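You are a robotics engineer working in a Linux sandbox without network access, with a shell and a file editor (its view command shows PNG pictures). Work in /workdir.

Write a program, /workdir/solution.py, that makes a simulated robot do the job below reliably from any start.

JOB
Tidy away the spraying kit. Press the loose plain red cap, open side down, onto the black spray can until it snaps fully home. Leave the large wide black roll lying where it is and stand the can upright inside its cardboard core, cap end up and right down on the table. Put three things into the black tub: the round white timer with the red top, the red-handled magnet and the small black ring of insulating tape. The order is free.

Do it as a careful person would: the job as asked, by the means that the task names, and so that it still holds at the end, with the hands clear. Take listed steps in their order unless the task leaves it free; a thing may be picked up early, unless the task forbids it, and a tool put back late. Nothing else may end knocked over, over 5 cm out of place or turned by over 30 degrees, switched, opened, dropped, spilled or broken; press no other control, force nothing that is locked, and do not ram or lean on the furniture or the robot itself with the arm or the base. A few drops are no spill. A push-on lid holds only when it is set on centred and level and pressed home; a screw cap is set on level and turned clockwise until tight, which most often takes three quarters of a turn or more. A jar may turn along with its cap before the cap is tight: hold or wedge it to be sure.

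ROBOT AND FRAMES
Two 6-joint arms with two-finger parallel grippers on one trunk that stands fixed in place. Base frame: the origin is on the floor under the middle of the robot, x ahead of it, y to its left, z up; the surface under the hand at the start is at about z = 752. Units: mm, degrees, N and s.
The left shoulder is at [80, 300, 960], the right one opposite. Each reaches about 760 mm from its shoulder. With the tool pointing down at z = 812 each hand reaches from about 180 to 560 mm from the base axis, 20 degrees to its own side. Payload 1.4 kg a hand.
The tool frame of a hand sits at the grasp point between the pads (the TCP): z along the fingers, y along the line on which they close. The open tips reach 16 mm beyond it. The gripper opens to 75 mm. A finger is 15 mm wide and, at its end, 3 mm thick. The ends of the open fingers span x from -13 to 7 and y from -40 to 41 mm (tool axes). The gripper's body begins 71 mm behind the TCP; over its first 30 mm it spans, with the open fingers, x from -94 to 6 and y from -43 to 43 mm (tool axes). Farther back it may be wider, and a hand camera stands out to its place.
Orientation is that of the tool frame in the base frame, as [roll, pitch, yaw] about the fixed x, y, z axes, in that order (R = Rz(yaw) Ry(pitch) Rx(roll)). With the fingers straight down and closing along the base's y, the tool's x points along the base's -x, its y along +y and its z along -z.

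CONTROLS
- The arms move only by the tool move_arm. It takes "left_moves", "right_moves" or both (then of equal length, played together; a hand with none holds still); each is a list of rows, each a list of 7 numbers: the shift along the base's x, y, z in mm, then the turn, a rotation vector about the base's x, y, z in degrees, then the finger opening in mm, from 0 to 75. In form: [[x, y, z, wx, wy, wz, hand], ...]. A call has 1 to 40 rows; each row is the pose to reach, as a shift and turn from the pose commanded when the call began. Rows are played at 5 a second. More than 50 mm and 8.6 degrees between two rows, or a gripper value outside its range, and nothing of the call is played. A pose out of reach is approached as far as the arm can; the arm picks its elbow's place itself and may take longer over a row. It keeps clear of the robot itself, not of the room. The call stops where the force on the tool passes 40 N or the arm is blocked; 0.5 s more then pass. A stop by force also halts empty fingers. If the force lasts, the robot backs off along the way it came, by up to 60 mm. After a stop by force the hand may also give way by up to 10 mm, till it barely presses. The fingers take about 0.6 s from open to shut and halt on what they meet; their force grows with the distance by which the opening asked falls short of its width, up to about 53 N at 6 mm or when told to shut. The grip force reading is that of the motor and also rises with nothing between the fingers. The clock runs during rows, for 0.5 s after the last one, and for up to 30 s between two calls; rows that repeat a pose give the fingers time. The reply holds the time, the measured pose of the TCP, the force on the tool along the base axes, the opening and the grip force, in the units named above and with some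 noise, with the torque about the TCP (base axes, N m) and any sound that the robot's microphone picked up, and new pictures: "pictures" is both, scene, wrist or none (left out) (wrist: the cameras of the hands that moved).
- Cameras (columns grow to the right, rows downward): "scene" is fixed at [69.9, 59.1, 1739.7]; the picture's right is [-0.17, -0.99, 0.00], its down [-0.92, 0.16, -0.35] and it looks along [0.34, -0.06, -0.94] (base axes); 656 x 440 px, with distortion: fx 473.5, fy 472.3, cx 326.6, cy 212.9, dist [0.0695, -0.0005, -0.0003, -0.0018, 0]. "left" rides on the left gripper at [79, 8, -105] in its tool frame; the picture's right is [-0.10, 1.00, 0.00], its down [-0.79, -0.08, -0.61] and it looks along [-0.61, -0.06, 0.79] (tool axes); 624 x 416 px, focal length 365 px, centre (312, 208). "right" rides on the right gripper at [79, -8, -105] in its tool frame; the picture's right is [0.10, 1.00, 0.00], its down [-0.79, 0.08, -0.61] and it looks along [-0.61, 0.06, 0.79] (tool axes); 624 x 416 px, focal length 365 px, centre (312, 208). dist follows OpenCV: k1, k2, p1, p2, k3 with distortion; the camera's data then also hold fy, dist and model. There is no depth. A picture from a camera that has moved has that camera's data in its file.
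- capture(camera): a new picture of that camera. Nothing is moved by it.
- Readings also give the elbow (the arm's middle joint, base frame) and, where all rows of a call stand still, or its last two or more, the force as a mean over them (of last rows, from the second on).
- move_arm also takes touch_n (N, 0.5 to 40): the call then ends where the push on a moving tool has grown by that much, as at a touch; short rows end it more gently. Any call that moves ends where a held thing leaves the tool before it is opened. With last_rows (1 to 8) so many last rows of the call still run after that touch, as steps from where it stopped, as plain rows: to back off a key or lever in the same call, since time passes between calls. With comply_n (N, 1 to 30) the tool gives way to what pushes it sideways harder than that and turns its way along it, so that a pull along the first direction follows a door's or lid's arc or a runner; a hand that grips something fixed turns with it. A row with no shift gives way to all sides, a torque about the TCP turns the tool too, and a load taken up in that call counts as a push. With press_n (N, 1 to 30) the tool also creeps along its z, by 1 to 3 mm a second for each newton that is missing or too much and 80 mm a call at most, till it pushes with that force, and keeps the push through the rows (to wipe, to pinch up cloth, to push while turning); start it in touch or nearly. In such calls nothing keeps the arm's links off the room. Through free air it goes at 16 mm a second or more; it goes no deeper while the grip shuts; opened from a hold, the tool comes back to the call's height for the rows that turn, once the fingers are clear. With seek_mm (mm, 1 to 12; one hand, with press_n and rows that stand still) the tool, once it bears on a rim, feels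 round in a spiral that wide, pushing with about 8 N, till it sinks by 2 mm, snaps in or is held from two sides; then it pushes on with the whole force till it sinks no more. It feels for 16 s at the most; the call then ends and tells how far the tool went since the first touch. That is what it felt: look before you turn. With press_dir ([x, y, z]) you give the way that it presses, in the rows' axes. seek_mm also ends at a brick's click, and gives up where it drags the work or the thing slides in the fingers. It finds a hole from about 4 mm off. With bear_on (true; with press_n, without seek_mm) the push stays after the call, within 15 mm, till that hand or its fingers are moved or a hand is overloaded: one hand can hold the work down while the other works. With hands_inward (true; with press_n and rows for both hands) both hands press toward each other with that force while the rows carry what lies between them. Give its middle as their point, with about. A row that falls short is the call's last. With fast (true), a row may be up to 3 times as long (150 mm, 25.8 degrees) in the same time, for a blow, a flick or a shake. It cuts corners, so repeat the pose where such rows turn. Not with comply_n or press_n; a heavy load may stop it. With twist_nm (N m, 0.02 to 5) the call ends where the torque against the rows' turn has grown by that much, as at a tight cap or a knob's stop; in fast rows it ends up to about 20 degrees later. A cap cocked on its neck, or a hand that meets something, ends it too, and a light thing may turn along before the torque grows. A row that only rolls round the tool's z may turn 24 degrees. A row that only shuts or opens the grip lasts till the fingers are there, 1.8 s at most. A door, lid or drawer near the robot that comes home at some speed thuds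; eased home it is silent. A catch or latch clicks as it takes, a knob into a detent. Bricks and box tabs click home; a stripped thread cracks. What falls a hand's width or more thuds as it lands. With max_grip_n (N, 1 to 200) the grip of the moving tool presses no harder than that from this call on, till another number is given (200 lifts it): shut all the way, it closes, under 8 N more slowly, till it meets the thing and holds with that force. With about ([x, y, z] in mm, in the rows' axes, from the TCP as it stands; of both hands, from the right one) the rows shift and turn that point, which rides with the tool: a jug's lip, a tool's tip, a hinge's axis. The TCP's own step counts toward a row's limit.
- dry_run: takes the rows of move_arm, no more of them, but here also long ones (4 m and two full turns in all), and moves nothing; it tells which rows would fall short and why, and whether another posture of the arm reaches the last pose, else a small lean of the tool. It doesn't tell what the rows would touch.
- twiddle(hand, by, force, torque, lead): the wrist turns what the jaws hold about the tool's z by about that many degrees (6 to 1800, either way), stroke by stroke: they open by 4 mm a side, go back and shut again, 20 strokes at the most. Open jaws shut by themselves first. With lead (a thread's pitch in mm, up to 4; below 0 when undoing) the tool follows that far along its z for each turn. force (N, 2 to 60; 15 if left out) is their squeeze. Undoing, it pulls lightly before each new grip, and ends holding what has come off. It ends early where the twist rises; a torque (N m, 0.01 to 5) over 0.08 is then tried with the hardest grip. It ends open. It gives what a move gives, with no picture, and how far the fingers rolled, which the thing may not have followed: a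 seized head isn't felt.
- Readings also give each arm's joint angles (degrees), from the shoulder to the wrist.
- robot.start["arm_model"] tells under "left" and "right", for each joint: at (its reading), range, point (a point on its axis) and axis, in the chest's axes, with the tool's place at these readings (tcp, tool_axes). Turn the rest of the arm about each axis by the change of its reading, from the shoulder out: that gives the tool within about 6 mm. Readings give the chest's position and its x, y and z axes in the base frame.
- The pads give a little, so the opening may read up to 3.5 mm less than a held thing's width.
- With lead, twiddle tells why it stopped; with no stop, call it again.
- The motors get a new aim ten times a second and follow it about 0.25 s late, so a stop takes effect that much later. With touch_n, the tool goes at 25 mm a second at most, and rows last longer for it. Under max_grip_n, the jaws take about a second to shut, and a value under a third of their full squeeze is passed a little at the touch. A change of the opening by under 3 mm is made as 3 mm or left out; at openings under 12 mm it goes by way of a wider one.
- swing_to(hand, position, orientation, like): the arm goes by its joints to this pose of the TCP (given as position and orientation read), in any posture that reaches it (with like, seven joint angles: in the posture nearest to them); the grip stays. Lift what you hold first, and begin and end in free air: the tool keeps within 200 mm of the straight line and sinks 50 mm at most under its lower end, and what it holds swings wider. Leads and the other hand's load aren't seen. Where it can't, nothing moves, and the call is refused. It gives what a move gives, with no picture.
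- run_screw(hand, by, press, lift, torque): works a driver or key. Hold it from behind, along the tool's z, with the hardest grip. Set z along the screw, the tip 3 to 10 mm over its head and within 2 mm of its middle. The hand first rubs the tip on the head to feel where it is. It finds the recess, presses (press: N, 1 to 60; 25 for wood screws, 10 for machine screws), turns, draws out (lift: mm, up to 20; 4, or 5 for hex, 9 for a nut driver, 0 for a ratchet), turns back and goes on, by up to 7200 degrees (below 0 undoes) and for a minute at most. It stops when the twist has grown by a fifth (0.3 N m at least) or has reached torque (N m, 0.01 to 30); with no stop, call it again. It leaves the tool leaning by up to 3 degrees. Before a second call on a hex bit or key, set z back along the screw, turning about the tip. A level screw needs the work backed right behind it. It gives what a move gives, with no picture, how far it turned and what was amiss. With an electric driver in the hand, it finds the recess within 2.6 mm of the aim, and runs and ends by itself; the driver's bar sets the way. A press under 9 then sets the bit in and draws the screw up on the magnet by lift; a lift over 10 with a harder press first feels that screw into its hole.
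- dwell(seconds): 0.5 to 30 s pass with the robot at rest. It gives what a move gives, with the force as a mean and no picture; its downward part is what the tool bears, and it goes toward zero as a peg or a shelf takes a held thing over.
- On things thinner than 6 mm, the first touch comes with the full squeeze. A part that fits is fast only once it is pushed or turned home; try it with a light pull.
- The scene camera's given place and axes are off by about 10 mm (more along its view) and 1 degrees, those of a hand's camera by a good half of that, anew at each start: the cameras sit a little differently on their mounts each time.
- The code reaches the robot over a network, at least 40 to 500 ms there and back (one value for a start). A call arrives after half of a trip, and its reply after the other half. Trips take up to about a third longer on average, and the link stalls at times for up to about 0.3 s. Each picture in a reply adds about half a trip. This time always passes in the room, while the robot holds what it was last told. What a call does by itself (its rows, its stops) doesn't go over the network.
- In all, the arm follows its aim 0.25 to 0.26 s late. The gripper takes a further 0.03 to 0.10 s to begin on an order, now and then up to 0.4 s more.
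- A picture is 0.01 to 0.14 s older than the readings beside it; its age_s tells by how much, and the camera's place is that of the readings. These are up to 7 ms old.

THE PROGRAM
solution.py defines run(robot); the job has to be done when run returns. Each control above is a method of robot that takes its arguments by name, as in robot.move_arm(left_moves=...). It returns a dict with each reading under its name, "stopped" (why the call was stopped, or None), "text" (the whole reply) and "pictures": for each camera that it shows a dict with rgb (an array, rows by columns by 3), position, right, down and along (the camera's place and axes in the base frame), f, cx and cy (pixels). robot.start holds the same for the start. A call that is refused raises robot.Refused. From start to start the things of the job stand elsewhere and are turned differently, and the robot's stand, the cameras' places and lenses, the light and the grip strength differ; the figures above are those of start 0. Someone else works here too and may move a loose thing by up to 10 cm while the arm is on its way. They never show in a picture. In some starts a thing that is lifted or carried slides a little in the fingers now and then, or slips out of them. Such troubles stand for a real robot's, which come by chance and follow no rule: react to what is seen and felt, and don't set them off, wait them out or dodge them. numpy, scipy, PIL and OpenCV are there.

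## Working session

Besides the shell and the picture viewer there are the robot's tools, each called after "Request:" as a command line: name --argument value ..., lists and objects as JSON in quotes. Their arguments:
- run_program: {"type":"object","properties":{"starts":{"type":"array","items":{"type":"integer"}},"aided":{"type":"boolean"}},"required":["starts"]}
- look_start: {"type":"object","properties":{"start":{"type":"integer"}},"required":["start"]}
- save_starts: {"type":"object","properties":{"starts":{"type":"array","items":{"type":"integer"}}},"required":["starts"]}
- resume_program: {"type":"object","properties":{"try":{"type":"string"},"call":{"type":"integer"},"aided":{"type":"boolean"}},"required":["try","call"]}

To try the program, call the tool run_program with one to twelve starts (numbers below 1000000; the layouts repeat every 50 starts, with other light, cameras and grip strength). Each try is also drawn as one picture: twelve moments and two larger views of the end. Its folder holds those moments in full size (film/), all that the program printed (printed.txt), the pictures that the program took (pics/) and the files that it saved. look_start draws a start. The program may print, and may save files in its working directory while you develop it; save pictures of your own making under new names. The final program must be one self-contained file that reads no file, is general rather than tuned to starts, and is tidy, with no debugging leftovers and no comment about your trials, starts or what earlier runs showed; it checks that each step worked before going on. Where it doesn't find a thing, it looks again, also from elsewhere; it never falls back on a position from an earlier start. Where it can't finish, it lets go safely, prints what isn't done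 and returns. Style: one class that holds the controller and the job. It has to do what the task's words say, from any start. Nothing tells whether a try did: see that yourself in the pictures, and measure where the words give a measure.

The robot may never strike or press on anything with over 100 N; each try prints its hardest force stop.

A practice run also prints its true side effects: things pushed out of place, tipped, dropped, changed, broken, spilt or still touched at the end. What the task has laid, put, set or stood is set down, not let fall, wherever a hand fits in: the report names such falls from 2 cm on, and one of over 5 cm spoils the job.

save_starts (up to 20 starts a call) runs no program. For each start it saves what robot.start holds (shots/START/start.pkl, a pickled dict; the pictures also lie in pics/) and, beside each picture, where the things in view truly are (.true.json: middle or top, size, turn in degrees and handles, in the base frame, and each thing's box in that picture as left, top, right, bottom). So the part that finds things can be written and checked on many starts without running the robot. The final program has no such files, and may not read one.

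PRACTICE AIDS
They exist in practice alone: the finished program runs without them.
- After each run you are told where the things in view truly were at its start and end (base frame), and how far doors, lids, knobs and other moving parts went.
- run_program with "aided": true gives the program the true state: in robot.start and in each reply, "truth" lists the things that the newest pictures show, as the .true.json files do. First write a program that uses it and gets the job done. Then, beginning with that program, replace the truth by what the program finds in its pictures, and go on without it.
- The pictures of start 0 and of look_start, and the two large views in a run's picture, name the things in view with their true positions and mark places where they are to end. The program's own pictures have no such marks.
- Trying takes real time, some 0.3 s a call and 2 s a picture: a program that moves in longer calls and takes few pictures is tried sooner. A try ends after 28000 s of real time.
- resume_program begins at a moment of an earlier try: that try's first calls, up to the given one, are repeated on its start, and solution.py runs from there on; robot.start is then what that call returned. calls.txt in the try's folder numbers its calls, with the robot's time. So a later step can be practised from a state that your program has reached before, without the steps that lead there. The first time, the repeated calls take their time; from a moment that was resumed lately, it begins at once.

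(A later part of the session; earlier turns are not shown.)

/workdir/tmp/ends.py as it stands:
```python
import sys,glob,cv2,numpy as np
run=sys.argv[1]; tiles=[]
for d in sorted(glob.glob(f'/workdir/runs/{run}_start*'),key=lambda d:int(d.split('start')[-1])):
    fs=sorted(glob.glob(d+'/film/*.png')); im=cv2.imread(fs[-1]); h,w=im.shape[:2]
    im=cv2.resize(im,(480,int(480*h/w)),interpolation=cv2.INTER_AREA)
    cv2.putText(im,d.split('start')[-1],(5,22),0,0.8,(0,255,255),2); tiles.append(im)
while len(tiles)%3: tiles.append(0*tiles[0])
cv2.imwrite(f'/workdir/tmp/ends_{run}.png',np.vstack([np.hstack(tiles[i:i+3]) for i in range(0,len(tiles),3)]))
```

View /workdir/tmp/ends_027.png

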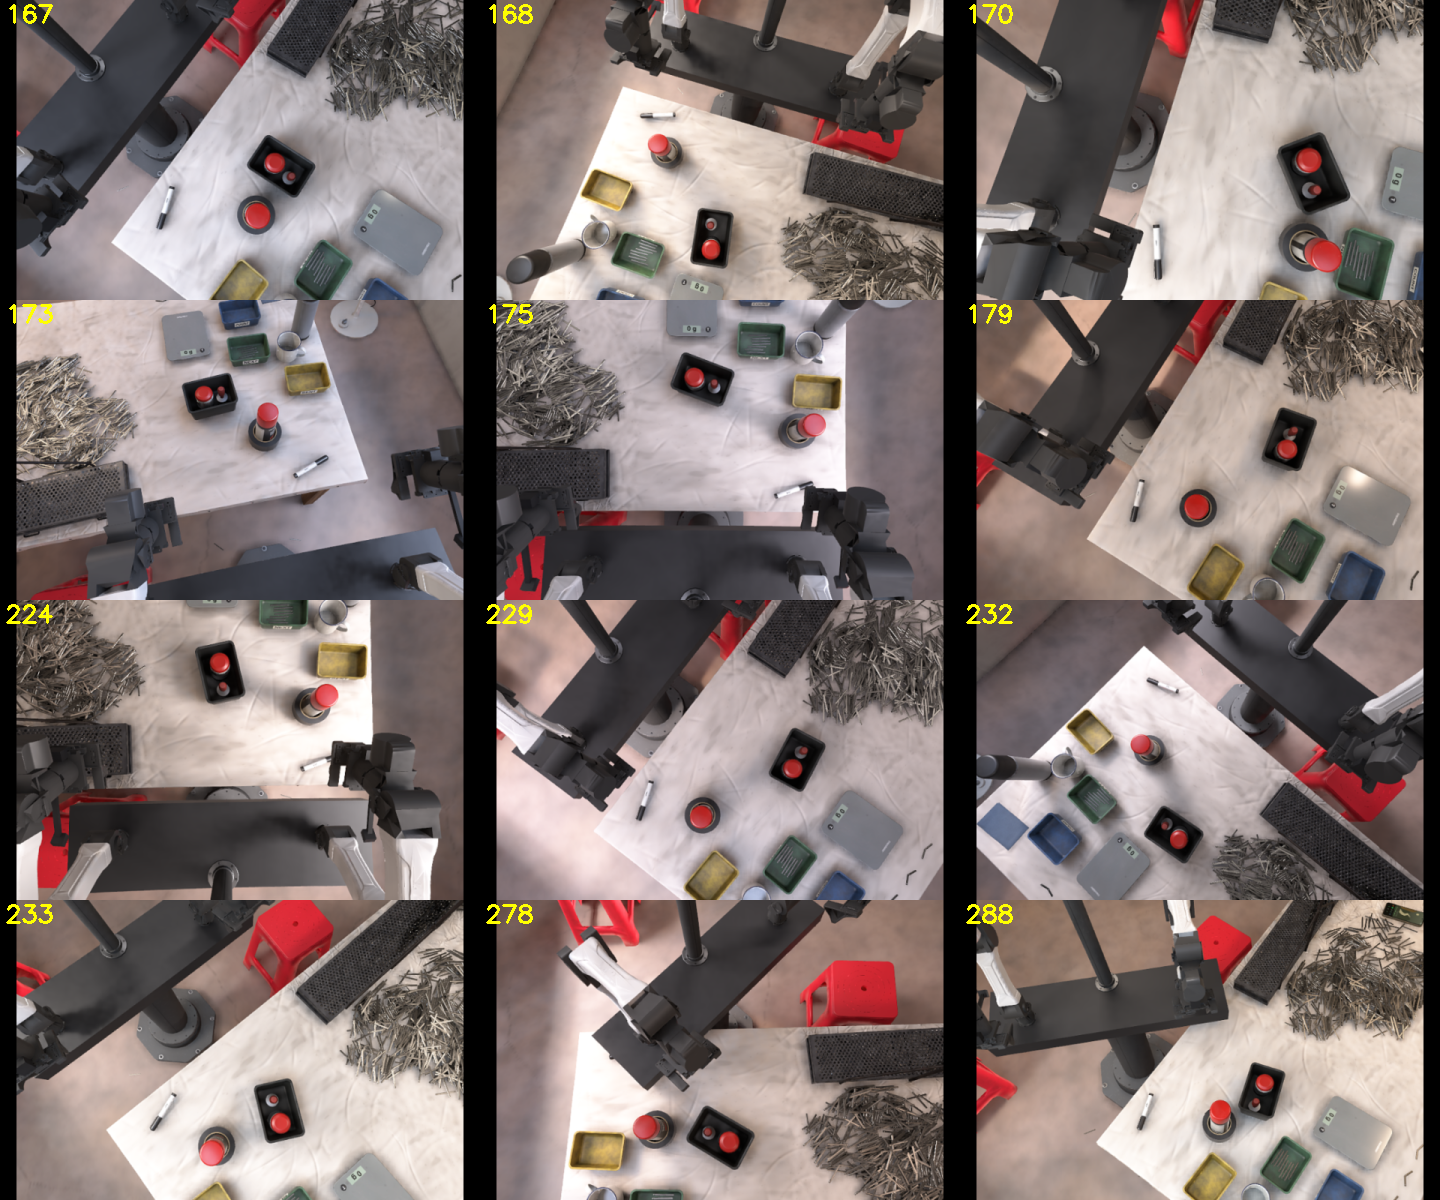

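Request:
run_program --starts '[40,41,42,43,44,45,46,47,48,49]'

```text
start 40: the program ran to its end; ended at 361 s after 212 calls; force stops 0; side effects: none; picture: runs/028_start40/film.png
truly, at the start (base frame, mm): spray can middle [488.0, -10.0, 839.0], turned -171.0 degrees; work table middle [735.0, 450.0, 375.0], turned -90.0 degrees; insulating tape middle [420.0, 289.0, 759.0], turned 124.0 degrees; plastic tub middle [622.0, 158.0, 792.0], turned -176.0 degrees; pick-up magnet middle [498.0, -287.0, 785.0], turned -33.0 degrees; kitchen timer middle [595.0, 278.0, 767.0], turned -95.0 degrees; marker pen middle [325.0, -220.0, 759.0], turned -70.0 degrees; lid middle [420.0, 170.0, 776.0], turned -90.0 degrees; dial middle [595.0, 278.0, 798.0], turned to 0.0 degrees (shut 0.0, open 355.0); heaped strip middle [582.0, 374.0, 755.0], turned 1.0 degrees; heaped strip middle [522.0, 455.0, 756.0], turned -54.0 degrees; heaped strip middle [578.0, 385.0, 756.0], turned -38.0 degrees; heaped strip middle [528.0, 459.0, 758.0], turned -36.0 degrees; heaped strip middle [581.0, 392.0, 755.0], turned -48.0 degrees; heaped strip middle [585.0, 382.0, 751.0], turned -60.0 degrees; heaped strip middle [590.0, 384.0, 753.0], turned -38.0 degrees
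truly, at the end (base frame, mm): spray can middle [556.0, -131.0, 839.0], turned 173.0 degrees; work table middle [735.0, 450.0, 375.0], turned -90.0 degrees; insulating tape middle [649.0, 158.0, 763.0], turned 157.0 degrees; plastic tub middle [622.0, 158.0, 792.0], turned -176.0 degrees; pick-up magnet middle [581.0, 147.0, 789.0], turned -48.0 degrees; kitchen timer middle [655.0, 160.0, 790.0], turned -68.0 degrees; marker pen middle [325.0, -220.0, 759.0], turned -70.0 degrees; lid middle [556.0, -131.0, 923.0], turned -122.0 degrees; heaped strip middle [488.0, 501.0, 758.0], turned -58.0 degrees; heaped strip middle [522.0, 455.0, 756.0], turned -54.0 degrees; heaped strip middle [528.0, 459.0, 758.0], turned -36.0 degrees; heaped strip middle [515.0, 481.0, 756.0], turned -30.0 degrees; heaped strip middle [528.0, 476.0, 760.0], turned -15.0 degrees; heaped strip middle [532.0, 465.0, 756.0], turned 56.0 degrees; heaped strip middle [491.0, 544.0, 773.0], turned -74.0 degrees; heaped strip middle [483.0, 549.0, 771.0], turned -74.0 degrees
truly, parts that move: dial turns from 0 (shut) to 355 (open) degrees: 0 at the start, 0 to 0 on the way, 0 at the end; digital scale tare button slides from 0 (shut) to 2 (open) mm: -0 at the start, -0 to -0 on the way, -0 at the end
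The job is done.

start 41: the program ran to its end; ended at 414 s after 216 calls; force stops 0; side effects: none; picture: runs/028_start41/film.png
truly, at the start (base frame, mm): spray can middle [436.0, -13.0, 839.0], turned -124.0 degrees; work table middle [685.0, 450.0, 375.0], turned -90.0 degrees; insulating tape middle [375.0, 303.0, 759.0], turned -171.0 degrees; plastic tub middle [667.0, 164.0, 792.0], turned 67.0 degrees; pick-up magnet middle [344.0, -134.0, 785.0], turned 9.0 degrees; kitchen timer middle [531.0, 256.0, 767.0], turned 169.0 degrees; dial middle [531.0, 256.0, 798.0], turned to 0.0 degrees (shut 0.0, open 355.0); lid middle [370.0, 170.0, 776.0], turned -90.0 degrees; marker pen middle [275.0, -220.0, 759.0], turned -70.0 degrees; heaped strip middle [528.0, 385.0, 756.0], turned -38.0 degrees; heaped strip middle [531.0, 392.0, 755.0], turned -48.0 degrees; heaped strip middle [540.0, 384.0, 753.0], turned -38.0 degrees; heaped strip middle [544.0, 389.0, 760.0], turned -53.0 degrees; heaped strip middle [472.0, 455.0, 756.0], turned -54.0 degrees; heaped strip middle [478.0, 459.0, 758.0], turned -36.0 degrees; heaped strip middle [532.0, 418.0, 751.0], turned -21.0 degrees
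truly, at the end (base frame, mm): spray can middle [556.0, -136.0, 839.0], turned -142.0 degrees; work table middle [685.0, 450.0, 375.0], turned -90.0 degrees; insulating tape middle [621.0, 143.0, 763.0], turned -180.0 degrees; plastic tub middle [632.0, 172.0, 792.0], turned 67.0 degrees; pick-up magnet middle [641.0, 212.0, 789.0], turned 50.0 degrees; kitchen timer middle [628.0, 145.0, 790.0], turned 147.0 degrees; marker pen middle [275.0, -220.0, 759.0], turned -70.0 degrees; lid middle [556.0, -136.0, 923.0], turned -126.0 degrees; heaped strip middle [472.0, 455.0, 756.0], turned -54.0 degrees; heaped strip middle [438.0, 501.0, 758.0], turned -58.0 degrees; heaped strip middle [478.0, 459.0, 758.0], turned -36.0 degrees; heaped strip middle [465.0, 481.0, 756.0], turned -30.0 degrees; heaped strip middle [478.0, 476.0, 760.0], turned -15.0 degrees; heaped strip middle [482.0, 465.0, 756.0], turned 56.0 degrees; heaped strip middle [528.0, 385.0, 756.0], turned -38.0 degrees; heaped strip middle [475.0, 478.0, 752.0], turned -43.0 degrees
truly, parts that move: dial turns from 0 (shut) to 355 (open) degrees: 0 at the start, 0 to 0.1 on the way, 0.1 at the end; digital scale tare button slides from 0 (shut) to 2 (open) mm: -0 at the start, -0 to -0 on the way, -0 at the end
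Looking again: the magnet is no longer where it was.
The job is done.

start 42: the program ran to its end; ended at 596 s after 294 calls; force stops 0; side effects: none; picture: runs/028_start42/film.png
truly, at the start (base frame, mm): spray can middle [373.0, 42.0, 839.0], turned 135.0 degrees; work table middle [944.0, -25.0, 375.0], turned -135.0 degrees; insulating tape middle [642.0, 85.0, 759.0], turned 24.0 degrees; plastic tub middle [706.0, -233.0, 792.0], turned 26.0 degrees; pick-up magnet middle [342.0, -208.0, 785.0], turned -23.0 degrees; kitchen timer middle [750.0, -59.0, 767.0], turned 120.0 degrees; duct tape middle [492.0, -328.0, 774.0], turned -135.0 degrees; reject tub middle [364.0, -484.0, 775.0], turned -139.0 degrees; marker pen middle [180.0, -209.0, 759.0], turned -115.0 degrees; spare strip middle [600.0, -439.0, 755.0], turned -138.0 degrees; spare strip middle [605.0, -448.0, 755.0], turned -136.0 degrees; enamel mug middle [477.0, -562.0, 790.0], turned -175.0 degrees; spare strip middle [617.0, -450.0, 755.0], turned -135.0 degrees; top-up tub middle [615.0, -474.0, 775.0], turned -137.0 degrees; spare strip middle [617.0, -464.0, 755.0], turned -133.0 degrees; spare strip middle [613.0, -482.0, 755.0], turned -132.0 degrees
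truly, at the end (base frame, mm): spray can middle [491.0, -329.0, 839.0], turned 83.0 degrees; work table middle [944.0, -25.0, 375.0], turned -135.0 degrees; insulating tape middle [716.0, -219.0, 763.0], turned -29.0 degrees; plastic tub middle [693.0, -230.0, 792.0], turned 26.0 degrees; pick-up magnet middle [661.0, -257.0, 789.0], turned -39.0 degrees; kitchen timer middle [719.0, -219.0, 790.0], turned 128.0 degrees; lid middle [491.0, -329.0, 923.0], turned 168.0 degrees; marker pen middle [180.0, -209.0, 759.0], turned -115.0 degrees; reject tub middle [364.0, -484.0, 775.0], turned -139.0 degrees; duct tape middle [492.0, -328.0, 774.0], turned -135.0 degrees; enamel mug middle [477.0, -562.0, 790.0], turned -175.0 degrees
truly, parts that move: dial turns from 0 (shut) to 355 (open) degrees: 0 at the start, 0 to 0 on the way, 0 at the end; digital scale tare button slides from 0 (shut) to 2 (open) mm: -0 at the start, -0 to -0 on the way, -0 at the end
Looking again: the timer is no longer where it was.
The job is done.

start 43: the program ran to its end; ended at 438 s after 242 calls; force stops 0; side effects: none; picture: runs/028_start43/film.png
truly, at the start (base frame, mm): spray can middle [477.0, -58.0, 839.0], turned 18.0 degrees; work table middle [735.0, 400.0, 375.0], turned -90.0 degrees; insulating tape middle [493.0, 274.0, 759.0], turned -152.0 degrees; plastic tub middle [566.0, 82.0, 792.0], turned 163.0 degrees; pick-up magnet middle [431.0, -297.0, 785.0], turned -40.0 degrees; kitchen timer middle [647.0, 230.0, 767.0], turned -178.0 degrees; marker pen middle [325.0, -270.0, 759.0], turned -70.0 degrees; lid middle [420.0, 120.0, 776.0], turned -90.0 degrees; heaped strip middle [522.0, 405.0, 756.0], turned -54.0 degrees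; heaped strip middle [528.0, 409.0, 758.0], turned -36.0 degrees; heaped strip middle [488.0, 451.0, 758.0], turned -58.0 degrees; heaped strip middle [515.0, 431.0, 756.0], turned -30.0 degrees; heaped strip middle [528.0, 426.0, 760.0], turned -15.0 degrees; heaped strip middle [578.0, 335.0, 756.0], turned -38.0 degrees; heaped strip middle [525.0, 428.0, 752.0], turned -43.0 degrees; heaped strip middle [582.0, 324.0, 755.0], turned 1.0 degrees
truly, at the end (base frame, mm): spray can middle [607.0, -179.0, 839.0], turned 1.0 degrees; work table middle [735.0, 400.0, 375.0], turned -90.0 degrees; insulating tape middle [588.0, 76.0, 763.0], turned 169.0 degrees; plastic tub middle [566.0, 82.0, 792.0], turned 163.0 degrees; pick-up magnet middle [529.0, 85.0, 789.0], turned -24.0 degrees; kitchen timer middle [596.0, 73.0, 790.0], turned 166.0 degrees; marker pen middle [325.0, -270.0, 759.0], turned -70.0 degrees; lid middle [607.0, -179.0, 923.0], turned -134.0 degrees; heaped strip middle [488.0, 451.0, 758.0], turned -58.0 degrees; heaped strip middle [522.0, 405.0, 756.0], turned -54.0 degrees; heaped strip middle [483.0, 499.0, 771.0], turned -74.0 degrees; heaped strip middle [491.0, 494.0, 773.0], turned -74.0 degrees; heaped strip middle [493.0, 491.0, 771.0], turned -73.0 degrees; heaped strip middle [515.0, 431.0, 756.0], turned -30.0 degrees; heaped strip middle [528.0, 409.0, 758.0], turned -36.0 degrees; heaped strip middle [489.0, 497.0, 768.0], turned -77.0 degrees
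truly, parts that move: dial turns from 0 (shut) to 355 (open) degrees: 0 at the start, 0 to 0 on the way, 0 at the end; digital scale tare button slides from 0 (shut) to 2 (open) mm: -0 at the start, -0 to -0 on the way, -0 at the end
Looking again: the tape is no longer where it was.
The job is done.

start 44: the program ran to its end; ended at 452 s after 223 calls; force stops 0; side effects: none; picture: runs/028_start44/film.png
truly, at the start (base frame, mm): spray can middle [465.0, 18.0, 839.0], turned -149.0 degrees; work table middle [785.0, 400.0, 375.0], turned -90.0 degrees; insulating tape middle [411.0, 226.0, 759.0], turned 142.0 degrees; plastic tub middle [653.0, 51.0, 792.0], turned -172.0 degrees; pick-up magnet middle [380.0, -124.0, 785.0], turned 110.0 degrees; kitchen timer middle [533.0, 297.0, 767.0], turned 87.0 degrees; marker pen middle [375.0, -270.0, 759.0], turned -70.0 degrees; dial middle [533.0, 297.0, 798.0], turned to 0.0 degrees (shut 0.0, open 355.0); duct tape middle [526.0, -232.0, 774.0], turned -90.0 degrees; lid middle [470.0, 120.0, 776.0], turned -90.0 degrees; heaped strip middle [572.0, 405.0, 756.0], turned -54.0 degrees; heaped strip middle [538.0, 451.0, 758.0], turned -58.0 degrees; heaped strip middle [578.0, 409.0, 758.0], turned -36.0 degrees; heaped strip middle [565.0, 431.0, 756.0], turned -30.0 degrees; heaped strip middle [582.0, 415.0, 756.0], turned 56.0 degrees; heaped strip middle [578.0, 426.0, 760.0], turned -15.0 degrees
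truly, at the end (base frame, mm): spray can middle [525.0, -234.0, 839.0], turned -179.0 degrees; work table middle [785.0, 400.0, 375.0], turned -90.0 degrees; insulating tape middle [671.0, 75.0, 763.0], turned 86.0 degrees; plastic tub middle [642.0, 61.0, 792.0], turned -171.0 degrees; pick-up magnet middle [611.0, 44.0, 789.0], turned 160.0 degrees; kitchen timer middle [670.0, 76.0, 790.0], turned 12.0 degrees; lid middle [525.0, -234.0, 923.0], turned 152.0 degrees; marker pen middle [375.0, -270.0, 759.0], turned -70.0 degrees; duct tape middle [526.0, -232.0, 774.0], turned -90.0 degrees; heaped strip middle [538.0, 451.0, 758.0], turned -58.0 degrees; coating rack middle [415.0, 662.0, 1156.0], turned 2.0 degrees; heaped strip middle [533.0, 499.0, 771.0], turned -74.0 degrees; heaped strip middle [541.0, 494.0, 773.0], turned -74.0 degrees; heaped strip middle [572.0, 405.0, 756.0], turned -54.0 degrees
truly, parts that move: dial turns from 0 (shut) to 355 (open) degrees: 0 at the start, 0 to 0 on the way, 0 at the end
The job is done.

start 45: the program ran to its end; ended at 361 s after 194 calls; force stops 0; side effects: none; picture: runs/028_start45/film.png
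truly, at the start (base frame, mm): spray can middle [382.0, -56.0, 839.0], turned 35.0 degrees; work table middle [735.0, 400.0, 375.0], turned -90.0 degrees; insulating tape middle [427.0, 213.0, 759.0], turned -139.0 degrees; plastic tub middle [592.0, 37.0, 792.0], turned -161.0 degrees; pick-up magnet middle [483.0, -134.0, 785.0], turned 41.0 degrees; kitchen timer middle [659.0, 231.0, 767.0], turned 114.0 degrees; marker pen middle [325.0, -270.0, 759.0], turned -70.0 degrees; heaped strip middle [522.0, 405.0, 756.0], turned -54.0 degrees; lid middle [420.0, 120.0, 776.0], turned -90.0 degrees; heaped strip middle [528.0, 409.0, 758.0], turned -36.0 degrees; heaped strip middle [488.0, 451.0, 758.0], turned -58.0 degrees; heaped strip middle [515.0, 431.0, 756.0], turned -30.0 degrees; heaped strip middle [532.0, 415.0, 756.0], turned 56.0 degrees; heaped strip middle [528.0, 426.0, 760.0], turned -15.0 degrees; heaped strip middle [525.0, 428.0, 752.0], turned -43.0 degrees; heaped strip middle [578.0, 335.0, 756.0], turned -38.0 degrees
truly, at the end (base frame, mm): spray can middle [660.0, -123.0, 839.0], turned 15.0 degrees; work table middle [735.0, 400.0, 375.0], turned -90.0 degrees; insulating tape middle [623.0, 45.0, 763.0], turned -153.0 degrees; plastic tub middle [592.0, 37.0, 792.0], turned -161.0 degrees; pick-up magnet middle [559.0, 24.0, 789.0], turned 117.0 degrees; kitchen timer middle [619.0, 42.0, 790.0], turned 84.0 degrees; marker pen middle [325.0, -270.0, 759.0], turned -70.0 degrees; heaped strip middle [488.0, 451.0, 758.0], turned -58.0 degrees; heaped strip middle [522.0, 405.0, 756.0], turned -54.0 degrees; heaped strip middle [483.0, 499.0, 771.0], turned -74.0 degrees; heaped strip middle [491.0, 494.0, 773.0], turned -74.0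 degrees; heaped strip middle [493.0, 491.0, 771.0], turned -73.0 degrees; heaped strip middle [515.0, 431.0, 756.0], turned -30.0 degrees; heaped strip middle [489.0, 497.0, 768.0], turned -77.0 degrees; heaped strip middle [528.0, 409.0, 758.0], turned -36.0 degrees; coating rack middle [365.0, 662.0, 1156.0], turned 2.0 degrees
truly, parts that move: dial turns from 0 (shut) to 355 (open) degrees: 0 at the start, 0 to 0.1 on the way, 0.1 at the end; digital scale tare button slides from 0 (shut) to 2 (open) mm: -0 at the start, -0 to -0 on the way, -0 at the end
The job is done.

start 46: the program ran to its end; ended at 602 s after 334 calls; force stops 0; side effects: none; picture: runs/028_start46/film.png
truly, at the start (base frame, mm): spray can middle [544.0, -46.0, 839.0], turned 176.0 degrees; work table middle [785.0, 350.0, 375.0], turned -90.0 degrees; insulating tape middle [393.0, 212.0, 759.0], turned -108.0 degrees; plastic tub middle [713.0, -58.0, 792.0], turned 95.0 degrees; pick-up magnet middle [556.0, -309.0, 785.0], turned -72.0 degrees; kitchen timer middle [672.0, 162.0, 767.0], turned -139.0 degrees; marker pen middle [375.0, -320.0, 759.0], turned -70.0 degrees; duct tape middle [528.0, -178.0, 774.0], turned -90.0 degrees; heaped strip middle [538.0, 401.0, 758.0], turned -58.0 degrees; heaped strip middle [572.0, 355.0, 756.0], turned -54.0 degrees; heaped strip middle [565.0, 381.0, 756.0], turned -30.0 degrees; heaped strip middle [578.0, 359.0, 758.0], turned -36.0 degrees; heaped strip middle [517.0, 447.0, 753.0], turned -85.0 degrees; heaped strip middle [533.0, 449.0, 771.0], turned -74.0 degrees; heaped strip middle [573.0, 370.0, 751.0], turned -52.0 degrees; heaped strip middle [541.0, 444.0, 773.0], turned -74.0 degrees
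truly, at the end (base frame, mm): spray can middle [533.0, -177.0, 839.0], turned 168.0 degrees; work table middle [785.0, 350.0, 375.0], turned -90.0 degrees; insulating tape middle [710.0, -79.0, 763.0], turned 42.0 degrees; plastic tub middle [703.0, -57.0, 792.0], turned 97.0 degrees; pick-up magnet middle [706.0, -15.0, 789.0], turned -27.0 degrees; kitchen timer middle [718.0, -80.0, 790.0], turned -150.0 degrees; marker pen middle [375.0, -320.0, 759.0], turned -70.0 degrees; lid middle [533.0, -177.0, 923.0], turned -111.0 degrees; coating rack middle [415.0, 612.0, 1156.0], turned 2.0 degrees; duct tape middle [528.0, -178.0, 774.0], turned -90.0 degrees; heaped strip middle [538.0, 401.0, 758.0], turned -58.0 degrees; heaped strip middle [533.0, 449.0, 771.0], turned -74.0 degrees; heaped strip middle [541.0, 444.0, 773.0], turned -74.0 degrees; heaped strip middle [539.0, 447.0, 768.0], turned -77.0 degrees; heaped strip middle [554.0, 425.0, 766.0], turned -13.0 degrees; heaped strip middle [550.0, 435.0, 764.0], turned -45.0 degrees
truly, parts that move: dial turns from 0 (shut) to 355 (open) degrees: 0 at the start, 0 to 0 on the way, 0 at the end
Looking again: the tape is no longer where it was.
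Looking again: the timer has slipped from the fingers.
The job is done.

start 47: the program ran to its end; ended at 579 s after 274 calls; force stops 0; side effects: none; picture: runs/028_start47/film.png
truly, at the start (base frame, mm): spray can middle [376.0, 37.0, 839.0], turned -142.0 degrees; work table middle [785.0, 350.0, 375.0], turned -90.0 degrees; insulating tape middle [407.0, 230.0, 759.0], turned -156.0 degrees; plastic tub middle [780.0, -5.0, 792.0], turned 113.0 degrees; pick-up magnet middle [393.0, -207.0, 785.0], turned -78.0 degrees; kitchen timer middle [584.0, 162.0, 767.0], turned -21.0 degrees; marker pen middle [375.0, -320.0, 759.0], turned -70.0 degrees; heaped strip middle [538.0, 401.0, 758.0], turned -58.0 degrees; heaped strip middle [572.0, 355.0, 756.0], turned -54.0 degrees; heaped strip middle [565.0, 381.0, 756.0], turned -30.0 degrees; heaped strip middle [578.0, 359.0, 758.0], turned -36.0 degrees; heaped strip middle [517.0, 447.0, 753.0], turned -85.0 degrees; heaped strip middle [573.0, 370.0, 751.0], turned -52.0 degrees; heaped strip middle [533.0, 449.0, 771.0], turned -74.0 degrees; heaped strip middle [541.0, 444.0, 773.0], turned -74.0 degrees; heaped strip middle [578.0, 376.0, 760.0], turned -15.0 degrees
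truly, at the end (base frame, mm): spray can middle [689.0, -213.0, 839.0], turned 180.0 degrees; work table middle [785.0, 350.0, 375.0], turned -90.0 degrees; insulating tape middle [742.0, 6.0, 763.0], turned 175.0 degrees; plastic tub middle [749.0, -22.0, 792.0], turned 110.0 degrees; pick-up magnet middle [755.0, -64.0, 789.0], turned -85.0 degrees; kitchen timer middle [749.0, 9.0, 790.0], turned -31.0 degrees; marker pen middle [375.0, -320.0, 759.0], turned -70.0 degrees; coating rack middle [415.0, 612.0, 1156.0], turned 2.0 degrees; heaped strip middle [538.0, 401.0, 758.0], turned -58.0 degrees; heaped strip middle [533.0, 449.0, 771.0], turned -74.0 degrees; heaped strip middle [541.0, 444.0, 773.0], turned -74.0 degrees; heaped strip middle [539.0, 447.0, 768.0], turned -77.0 degrees; heaped strip middle [517.0, 462.0, 754.0], turned -87.0 degrees; heaped strip middle [515.0, 471.0, 756.0], turned -86.0 degrees; heaped strip middle [554.0, 425.0, 766.0], turned -13.0 degrees; heaped strip middle [550.0, 435.0, 764.0], turned -45.0 degrees
truly, parts that move: dial turns from 0 (shut) to 355 (open) degrees: 0 at the start, 0 to 0 on the way, 0 at the end; digital scale tare button slides from 0 (shut) to 2 (open) mm: -0 at the start, -0 to -0 on the way, -0 at the end
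Looking again: the magnet is no longer where it was.
Looking again: the tape has slipped from the fingers.
The job is done.

start 48: the program ran to its end; ended at 475 s after 233 calls; force stops 0; side effects: none; picture: runs/028_start48/film.png
truly, at the start (base frame, mm): spray can middle [390.0, -105.0, 839.0], turned 39.0 degrees; work table middle [685.0, 350.0, 375.0], turned -90.0 degrees; insulating tape middle [383.0, 183.0, 759.0], turned -136.0 degrees; plastic tub middle [672.0, 7.0, 792.0], turned -69.0 degrees; pick-up magnet middle [433.0, -298.0, 785.0], turned 34.0 degrees; kitchen timer middle [519.0, 145.0, 767.0], turned 27.0 degrees; heaped strip middle [472.0, 355.0, 756.0], turned -54.0 degrees; heaped strip middle [478.0, 359.0, 758.0], turned -36.0 degrees; heaped strip middle [438.0, 401.0, 758.0], turned -58.0 degrees; heaped strip middle [465.0, 381.0, 756.0], turned -30.0 degrees; heaped strip middle [478.0, 376.0, 760.0], turned -15.0 degrees; heaped strip middle [482.0, 365.0, 756.0], turned 56.0 degrees; heaped strip middle [473.0, 370.0, 751.0], turned -52.0 degrees; heaped strip middle [475.0, 378.0, 752.0], turned -43.0 degrees; marker pen middle [275.0, -320.0, 759.0], turned -70.0 degrees; heaped strip middle [476.0, 390.0, 754.0], turned -37.0 degrees
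truly, at the end (base frame, mm): spray can middle [576.0, -209.0, 839.0], turned 19.0 degrees; work table middle [685.0, 350.0, 375.0], turned -90.0 degrees; insulating tape middle [673.0, -26.0, 763.0], turned -157.0 degrees; plastic tub middle [660.0, 6.0, 792.0], turned -69.0 degrees; pick-up magnet middle [641.0, 41.0, 789.0], turned 91.0 degrees; kitchen timer middle [682.0, -21.0, 790.0], turned 34.0 degrees; marker pen middle [275.0, -320.0, 759.0], turned -70.0 degrees; lid middle [576.0, -209.0, 923.0], turned -130.0 degrees; heaped strip middle [438.0, 401.0, 758.0], turned -58.0 degrees; coating rack middle [315.0, 612.0, 1156.0], turned 2.0 degrees; heaped strip middle [433.0, 449.0, 771.0], turned -74.0 degrees; heaped strip middle [441.0, 444.0, 773.0], turned -74.0 degrees; heaped strip middle [439.0, 447.0, 768.0], turned -77.0 degrees; heaped strip middle [454.0, 425.0, 766.0], turned -13.0 degrees; heaped strip middle [472.0, 355.0, 756.0], turned -54.0 degrees; heaped strip middle [465.0, 381.0, 756.0], turned -30.0 degrees
truly, parts that move: dial turns from 0 (shut) to 355 (open) degrees: 0 at the start, 0 to 0 on the way, 0 at the end; digital scale tare button slides from 0 (shut) to 2 (open) mm: -0 at the start, -0 to -0 on the way, -0 at the end
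The job is done.

start 49: the program ran to its end; ended at 501 s after 282 calls; force stops 0; side effects: none; picture: runs/028_start49/film.png
truly, at the start (base frame, mm): spray can middle [374.0, 28.0, 839.0], turned -23.0 degrees; work table middle [785.0, 400.0, 375.0], turned -90.0 degrees; insulating tape middle [475.0, 265.0, 759.0], turned 65.0 degrees; plastic tub middle [651.0, -5.0, 792.0], turned -40.0 degrees; pick-up magnet middle [455.0, -206.0, 785.0], turned -51.0 degrees; kitchen timer middle [584.0, 231.0, 767.0], turned 38.0 degrees; marker pen middle [375.0, -270.0, 759.0], turned -70.0 degrees; dial middle [584.0, 231.0, 798.0], turned to 0.0 degrees (shut 0.0, open 355.0); duct tape middle [572.0, -225.0, 774.0], turned -90.0 degrees; lid middle [470.0, 120.0, 776.0], turned -90.0 degrees; heaped strip middle [572.0, 405.0, 756.0], turned -54.0 degrees; heaped strip middle [576.0, 440.0, 754.0], turned -37.0 degrees; heaped strip middle [554.0, 475.0, 766.0], turned -13.0 degrees; heaped strip middle [517.0, 497.0, 753.0], turned -85.0 degrees; heaped strip middle [541.0, 494.0, 773.0], turned -74.0 degrees; heaped strip middle [543.0, 491.0, 771.0], turned -73.0 degrees
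truly, at the end (base frame, mm): spray can middle [572.0, -226.0, 839.0], turned -61.0 degrees; work table middle [785.0, 400.0, 375.0], turned -90.0 degrees; insulating tape middle [620.0, 17.0, 763.0], turned 60.0 degrees; plastic tub middle [644.0, -4.0, 792.0], turned -40.0 degrees; pick-up magnet middle [681.0, -24.0, 789.0], turned -68.0 degrees; kitchen timer middle [623.0, 14.0, 790.0], turned 14.0 degrees; marker pen middle [375.0, -270.0, 759.0], turned -70.0 degrees; lid middle [572.0, -226.0, 923.0], turned -146.0 degrees; duct tape middle [572.0, -225.0, 774.0], turned -90.0 degrees; heaped strip middle [538.0, 451.0, 758.0], turned -58.0 degrees; coating rack middle [415.0, 662.0, 1156.0], turned 2.0 degrees; heaped strip middle [533.0, 499.0, 771.0], turned -74.0 degrees
truly, parts that move: dial turns from 0 (shut) to 355 (open) degrees: 0 at the start, 0 to 0.1 on the way, 0.1 at the end
The job is done.
```

```bash
cd /workdir && python tmp/ends.py 028; cmp solution.py runs/028_start40/solution.py && echo same; ls runs/028_start45/pics | grep png | tail -8 | tr '\n' ' '; echo; ls runs/028_start47/pics | grep png | tr '\n' ' '; echo;  ls runs/028_start46/pics | grep png | tr '\n' ' '; grep -n "#" solution.py | grep -v -- "-----"
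```

```text
same
190_right.png 197_right.png 204_right.png 206_right.png 208_right.png 210_scene.png 223_right.png 227_scene.png 
000_left.png 000_right.png 000_scene.png 011_scene.png 014_left.png 016_left.png 019_left.png 023_left.png 029_left.png 033_left.png 038_left.png 042_left.png 057_left.png 060_scene.png 063_right.png 065_right.png 068_right.png 070_right.png 073_right.png 082_right.png 088_right.png 091_right.png 093_right.png 094_scene.png 106_right.png 109_scene.png 110_scene.png 113_left.png 118_left.png 138_left.png 142_scene.png 144_right.png 150_scene.png 152_right.png 160_right.png 165_right.png 168_right.png 171_right.png 185_right.png 188_scene.png 191_right.png 200_right.png 209_scene.png 211_right.png 218_right.png 222_right.png 224_right.png 228_right.png 239_right.png 242_scene.png 244_right.png 249_right.png 256_right.png 259_right.png 263_right.png 264_scene.png 277_right.png 280_scene.png 282_left.png 288_left.png 306_left.png 309_scene.png 
000_left.png 000_right.png 000_scene.png 011_scene.png 014_right.png 016_right.png 019_right.png 021_right.png 030_right.png 033_right.png 036_right.png 039_right.png 056_right.png 060_scene.png 063_right.png 070_right.png 076_right.png 078_right.png 089_right.png 093_scene.png 096_right.png 102_right.png 121_right.png 124_scene.png 127_right.png 134_right.png 139_right.png 143_right.png 147_right.png 160_right.png 163_scene.png 166_left.png 168_left.png 170_left.png 176_left.png 180_left.png 185_left.png 191_left.png 199_left.png 205_scene.png 208_right.png 214_scene.png 218_right.png 223_right.png 226_right.png 229_right.png 232_right.png 244_right.png 247_scene.png 249_left.png 256_left.png 260_left.png 269_scene.png 271_left.png 278_left.png 282_left.png 287_left.png 290_left.png 291_scene.png 304_left.png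 308_scene.png 310_right.png 316_right.png 333_right.png 337_scene.png 339_right.png 345_right.png 350_right.png 353_right.png 355_right.png 356_scene.png 367_right.png 370_scene.png 103:JOINT_STIFFNESS = np.array([80, 80, 80, 10, 10, 10]) * 1000  # N mm per radian
104:UNREAD_GIVE = 0.05  # The links bend by this share of what the joints give.
106:# What lies between an arm's readings and the truth: joint offsets, sag of joints 2 to 5 for each
107:# 100 mm of overhang, a nudge of the arm's foot and a shift of the tool.
110:START_DRIFT = 3  # In the start pose, they leave the tool about this near to where it is read.
239:# An edge is known by what lies on its inner side. A faint one helps a fit, but need not show.
345:    # Seen at a glancing angle, a red top mirrors the room and its far edge is lost.
350:        # White tells only against the thing itself, and black only against something else.
366:    # The can's sides help to find it, but the label on them would mislead a close fit.
462:    nearby = cv2.dilate(cv2.blur(grey, (5, 5)), np.ones((35, 35)))  # Under a bright light, black has a sheen.
603:    # What all edges of one picture have in common is no better known for there being many of them.
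641:# The things in the order in which they are dealt with, each with what it goes onto or into, and in words.
647:# The score from which a search has found a thing.
649:# Where a fallen thing is held along its axis, its width there, and the opening to take it with.
651:AMPLE = 15  # A wider gap than this is no better.
653:TUB_FAR = 610  # Farther from an arm's foot, no hand reaches the tub's floor, and the tub is slid nearer meanwhile.
654:TUB_HOME = 42  # It is then slid back to within this of where it stood.
655:FETCH_SPANS = ((600, 9), (588, 3), (570, 1), (550, 0))  # How near it may be brought, each with its cost.
656:CLUTTER_TOP = TABLE + 55  # What else lies among the things is taken to be this high.
684:        by_its_end = name == "can" and tilt < 75  # Or the cap would meet the palm.
745:        # The arms: their last readings and orders, the way each joint last moved, which has to back off, what is held.
752:        # The estimate: the errors of the arms and cameras, to which each thing adds its own unknowns.
762:        # The table: things whose place is known, those in the tub, last and likely places, and the free ground.
768:        # The job: how far it has got, how often each thing has needed another go, and the margins for planning.
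952:        # The cap's open end goes oval in a grip.
961:        if load.name == "can":  # It hangs plumb unless it was knocked.
1174:            # Near a cramped end, it is enough if the way gets no tighter.
1284:        # The floor holds two of the things with ease, so the timer goes onto the flat ring.
1724:            if name in LOOSE:  # These settle by themselves if they have tilted a little.
1894:                    self.least_ease = self.least_gap = 1  # What is left has to be done with less to spare.
```

View /workdir/tmp/ends_028.png

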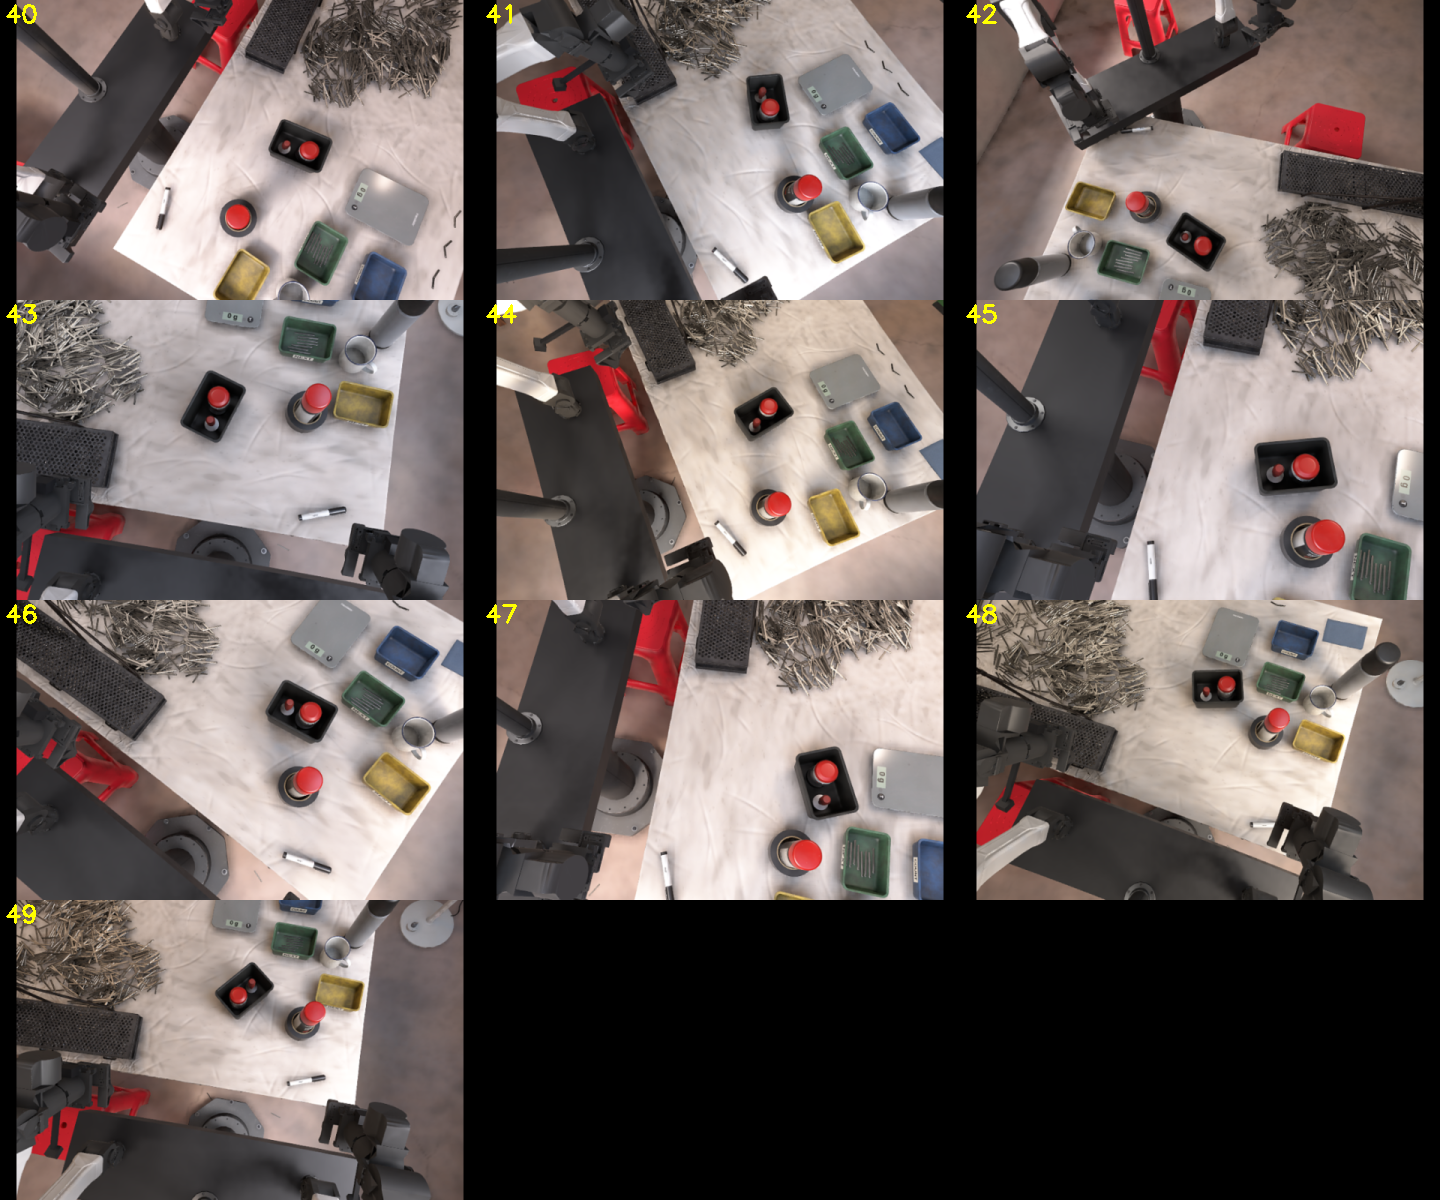

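```bash
cd /workdir && python - <<'EOF'
import cv2,numpy as np
L=[('46','247_scene'),('46','260_left'),('46','269_scene'),('47','188_scene'),('47','200_right'),('47','209_scene'),('45','190_right'),('47','063_right'),('47','065_right')]
t=[]
for s,n in L:
    im=cv2.imread(f'runs/028_start{s}/pics/{n}.png'); im=cv2.resize(im,(540,360),interpolation=cv2.INTER_AREA)
    cv2.putText(im,f'{s} {n}',(5,22),0,0.7,(0,255,255),2); t.append(im)
cv2.imwrite('tmp/chk.png',np.vstack([np.hstack(t[i:i+3]) for i in range(0,9,3)]))
T={40:((622,158),(622,158)),41:((667,164),(632,172)),42:((706,-233),(693,-230)),43:((566,82),(566,82)),44:((653,51),(642,61)),45:((592,37),(592,37)),46:((713,-58),(703,-57)),47:((780,-5),(749,-22)),48:((672,7),(660,6)),49:((651,-5),(644,-4))}
print({k:round(float(np.linalg.norm(np.subtract(*v)))) for k,v in T.items()})
EOF
cat runs/02[678]_start*/printed.txt | sort | uniq -c; grep -l "slipped" runs/02[678]_start*/printed.txt; grep -n "^import\|^from\|^class\|^def run" solution.py
```

```text
{40: 0, 41: 36, 42: 13, 43: 0, 44: 15, 45: 0, 46: 10, 47: 35, 48: 12, 49: 7}
      2 Looking again: the can has slipped from the fingers.
      1 Looking again: the can met something on its way down.
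      1 Looking again: the cap has slid in the fingers.
      1 Looking again: the left hand met something on its way down to the tub.
      6 Looking again: the magnet is no longer where it was.
      1 Looking again: the tape has slipped from the fingers.
      5 Looking again: the tape is no longer where it was.
      1 Looking again: the timer has slid in the fingers.
      1 Looking again: the timer has slipped from the fingers.
      2 Looking again: the timer is no longer where it was.
     34 The job is done.
runs/026_start157/printed.txt
runs/027_start170/printed.txt
runs/028_start46/printed.txt
runs/028_start47/printed.txt
10:import contextlib
11:import itertools
12:import math
13:from collections import Counter
14:from types import SimpleNamespace as Record
16:import cv2
17:import numpy as np
739:class Job:
1914:def run(robot):
```

View /workdir/tmp/chk.png

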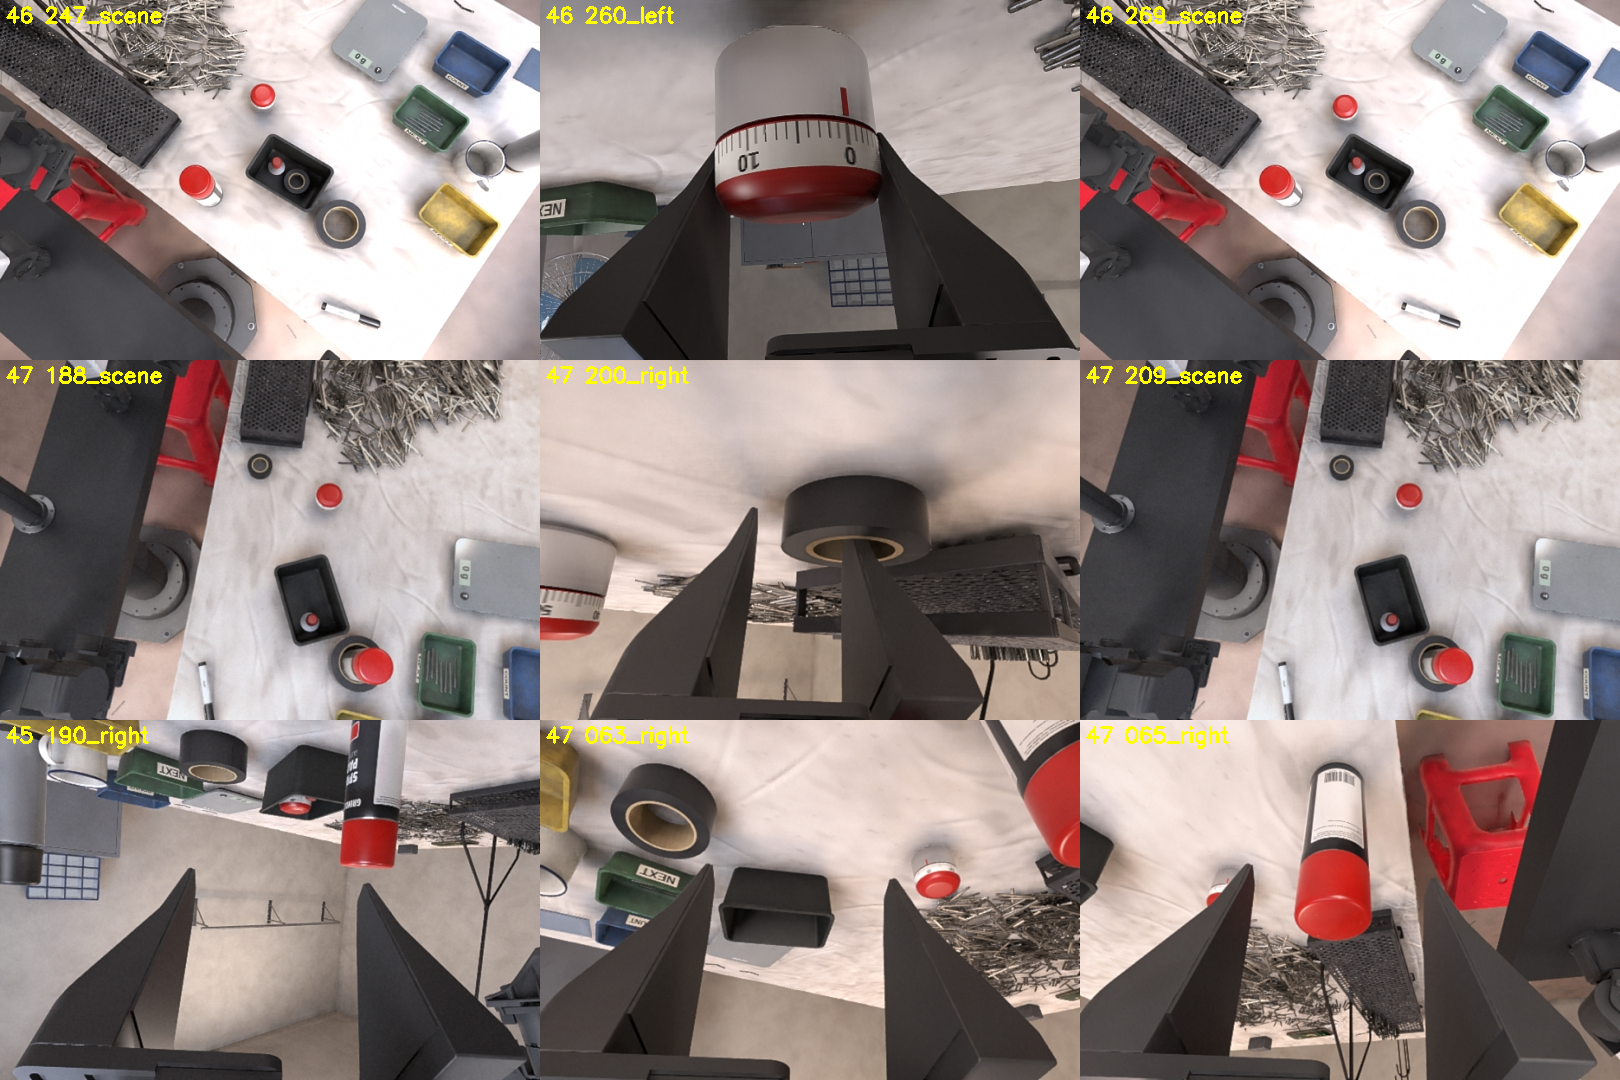

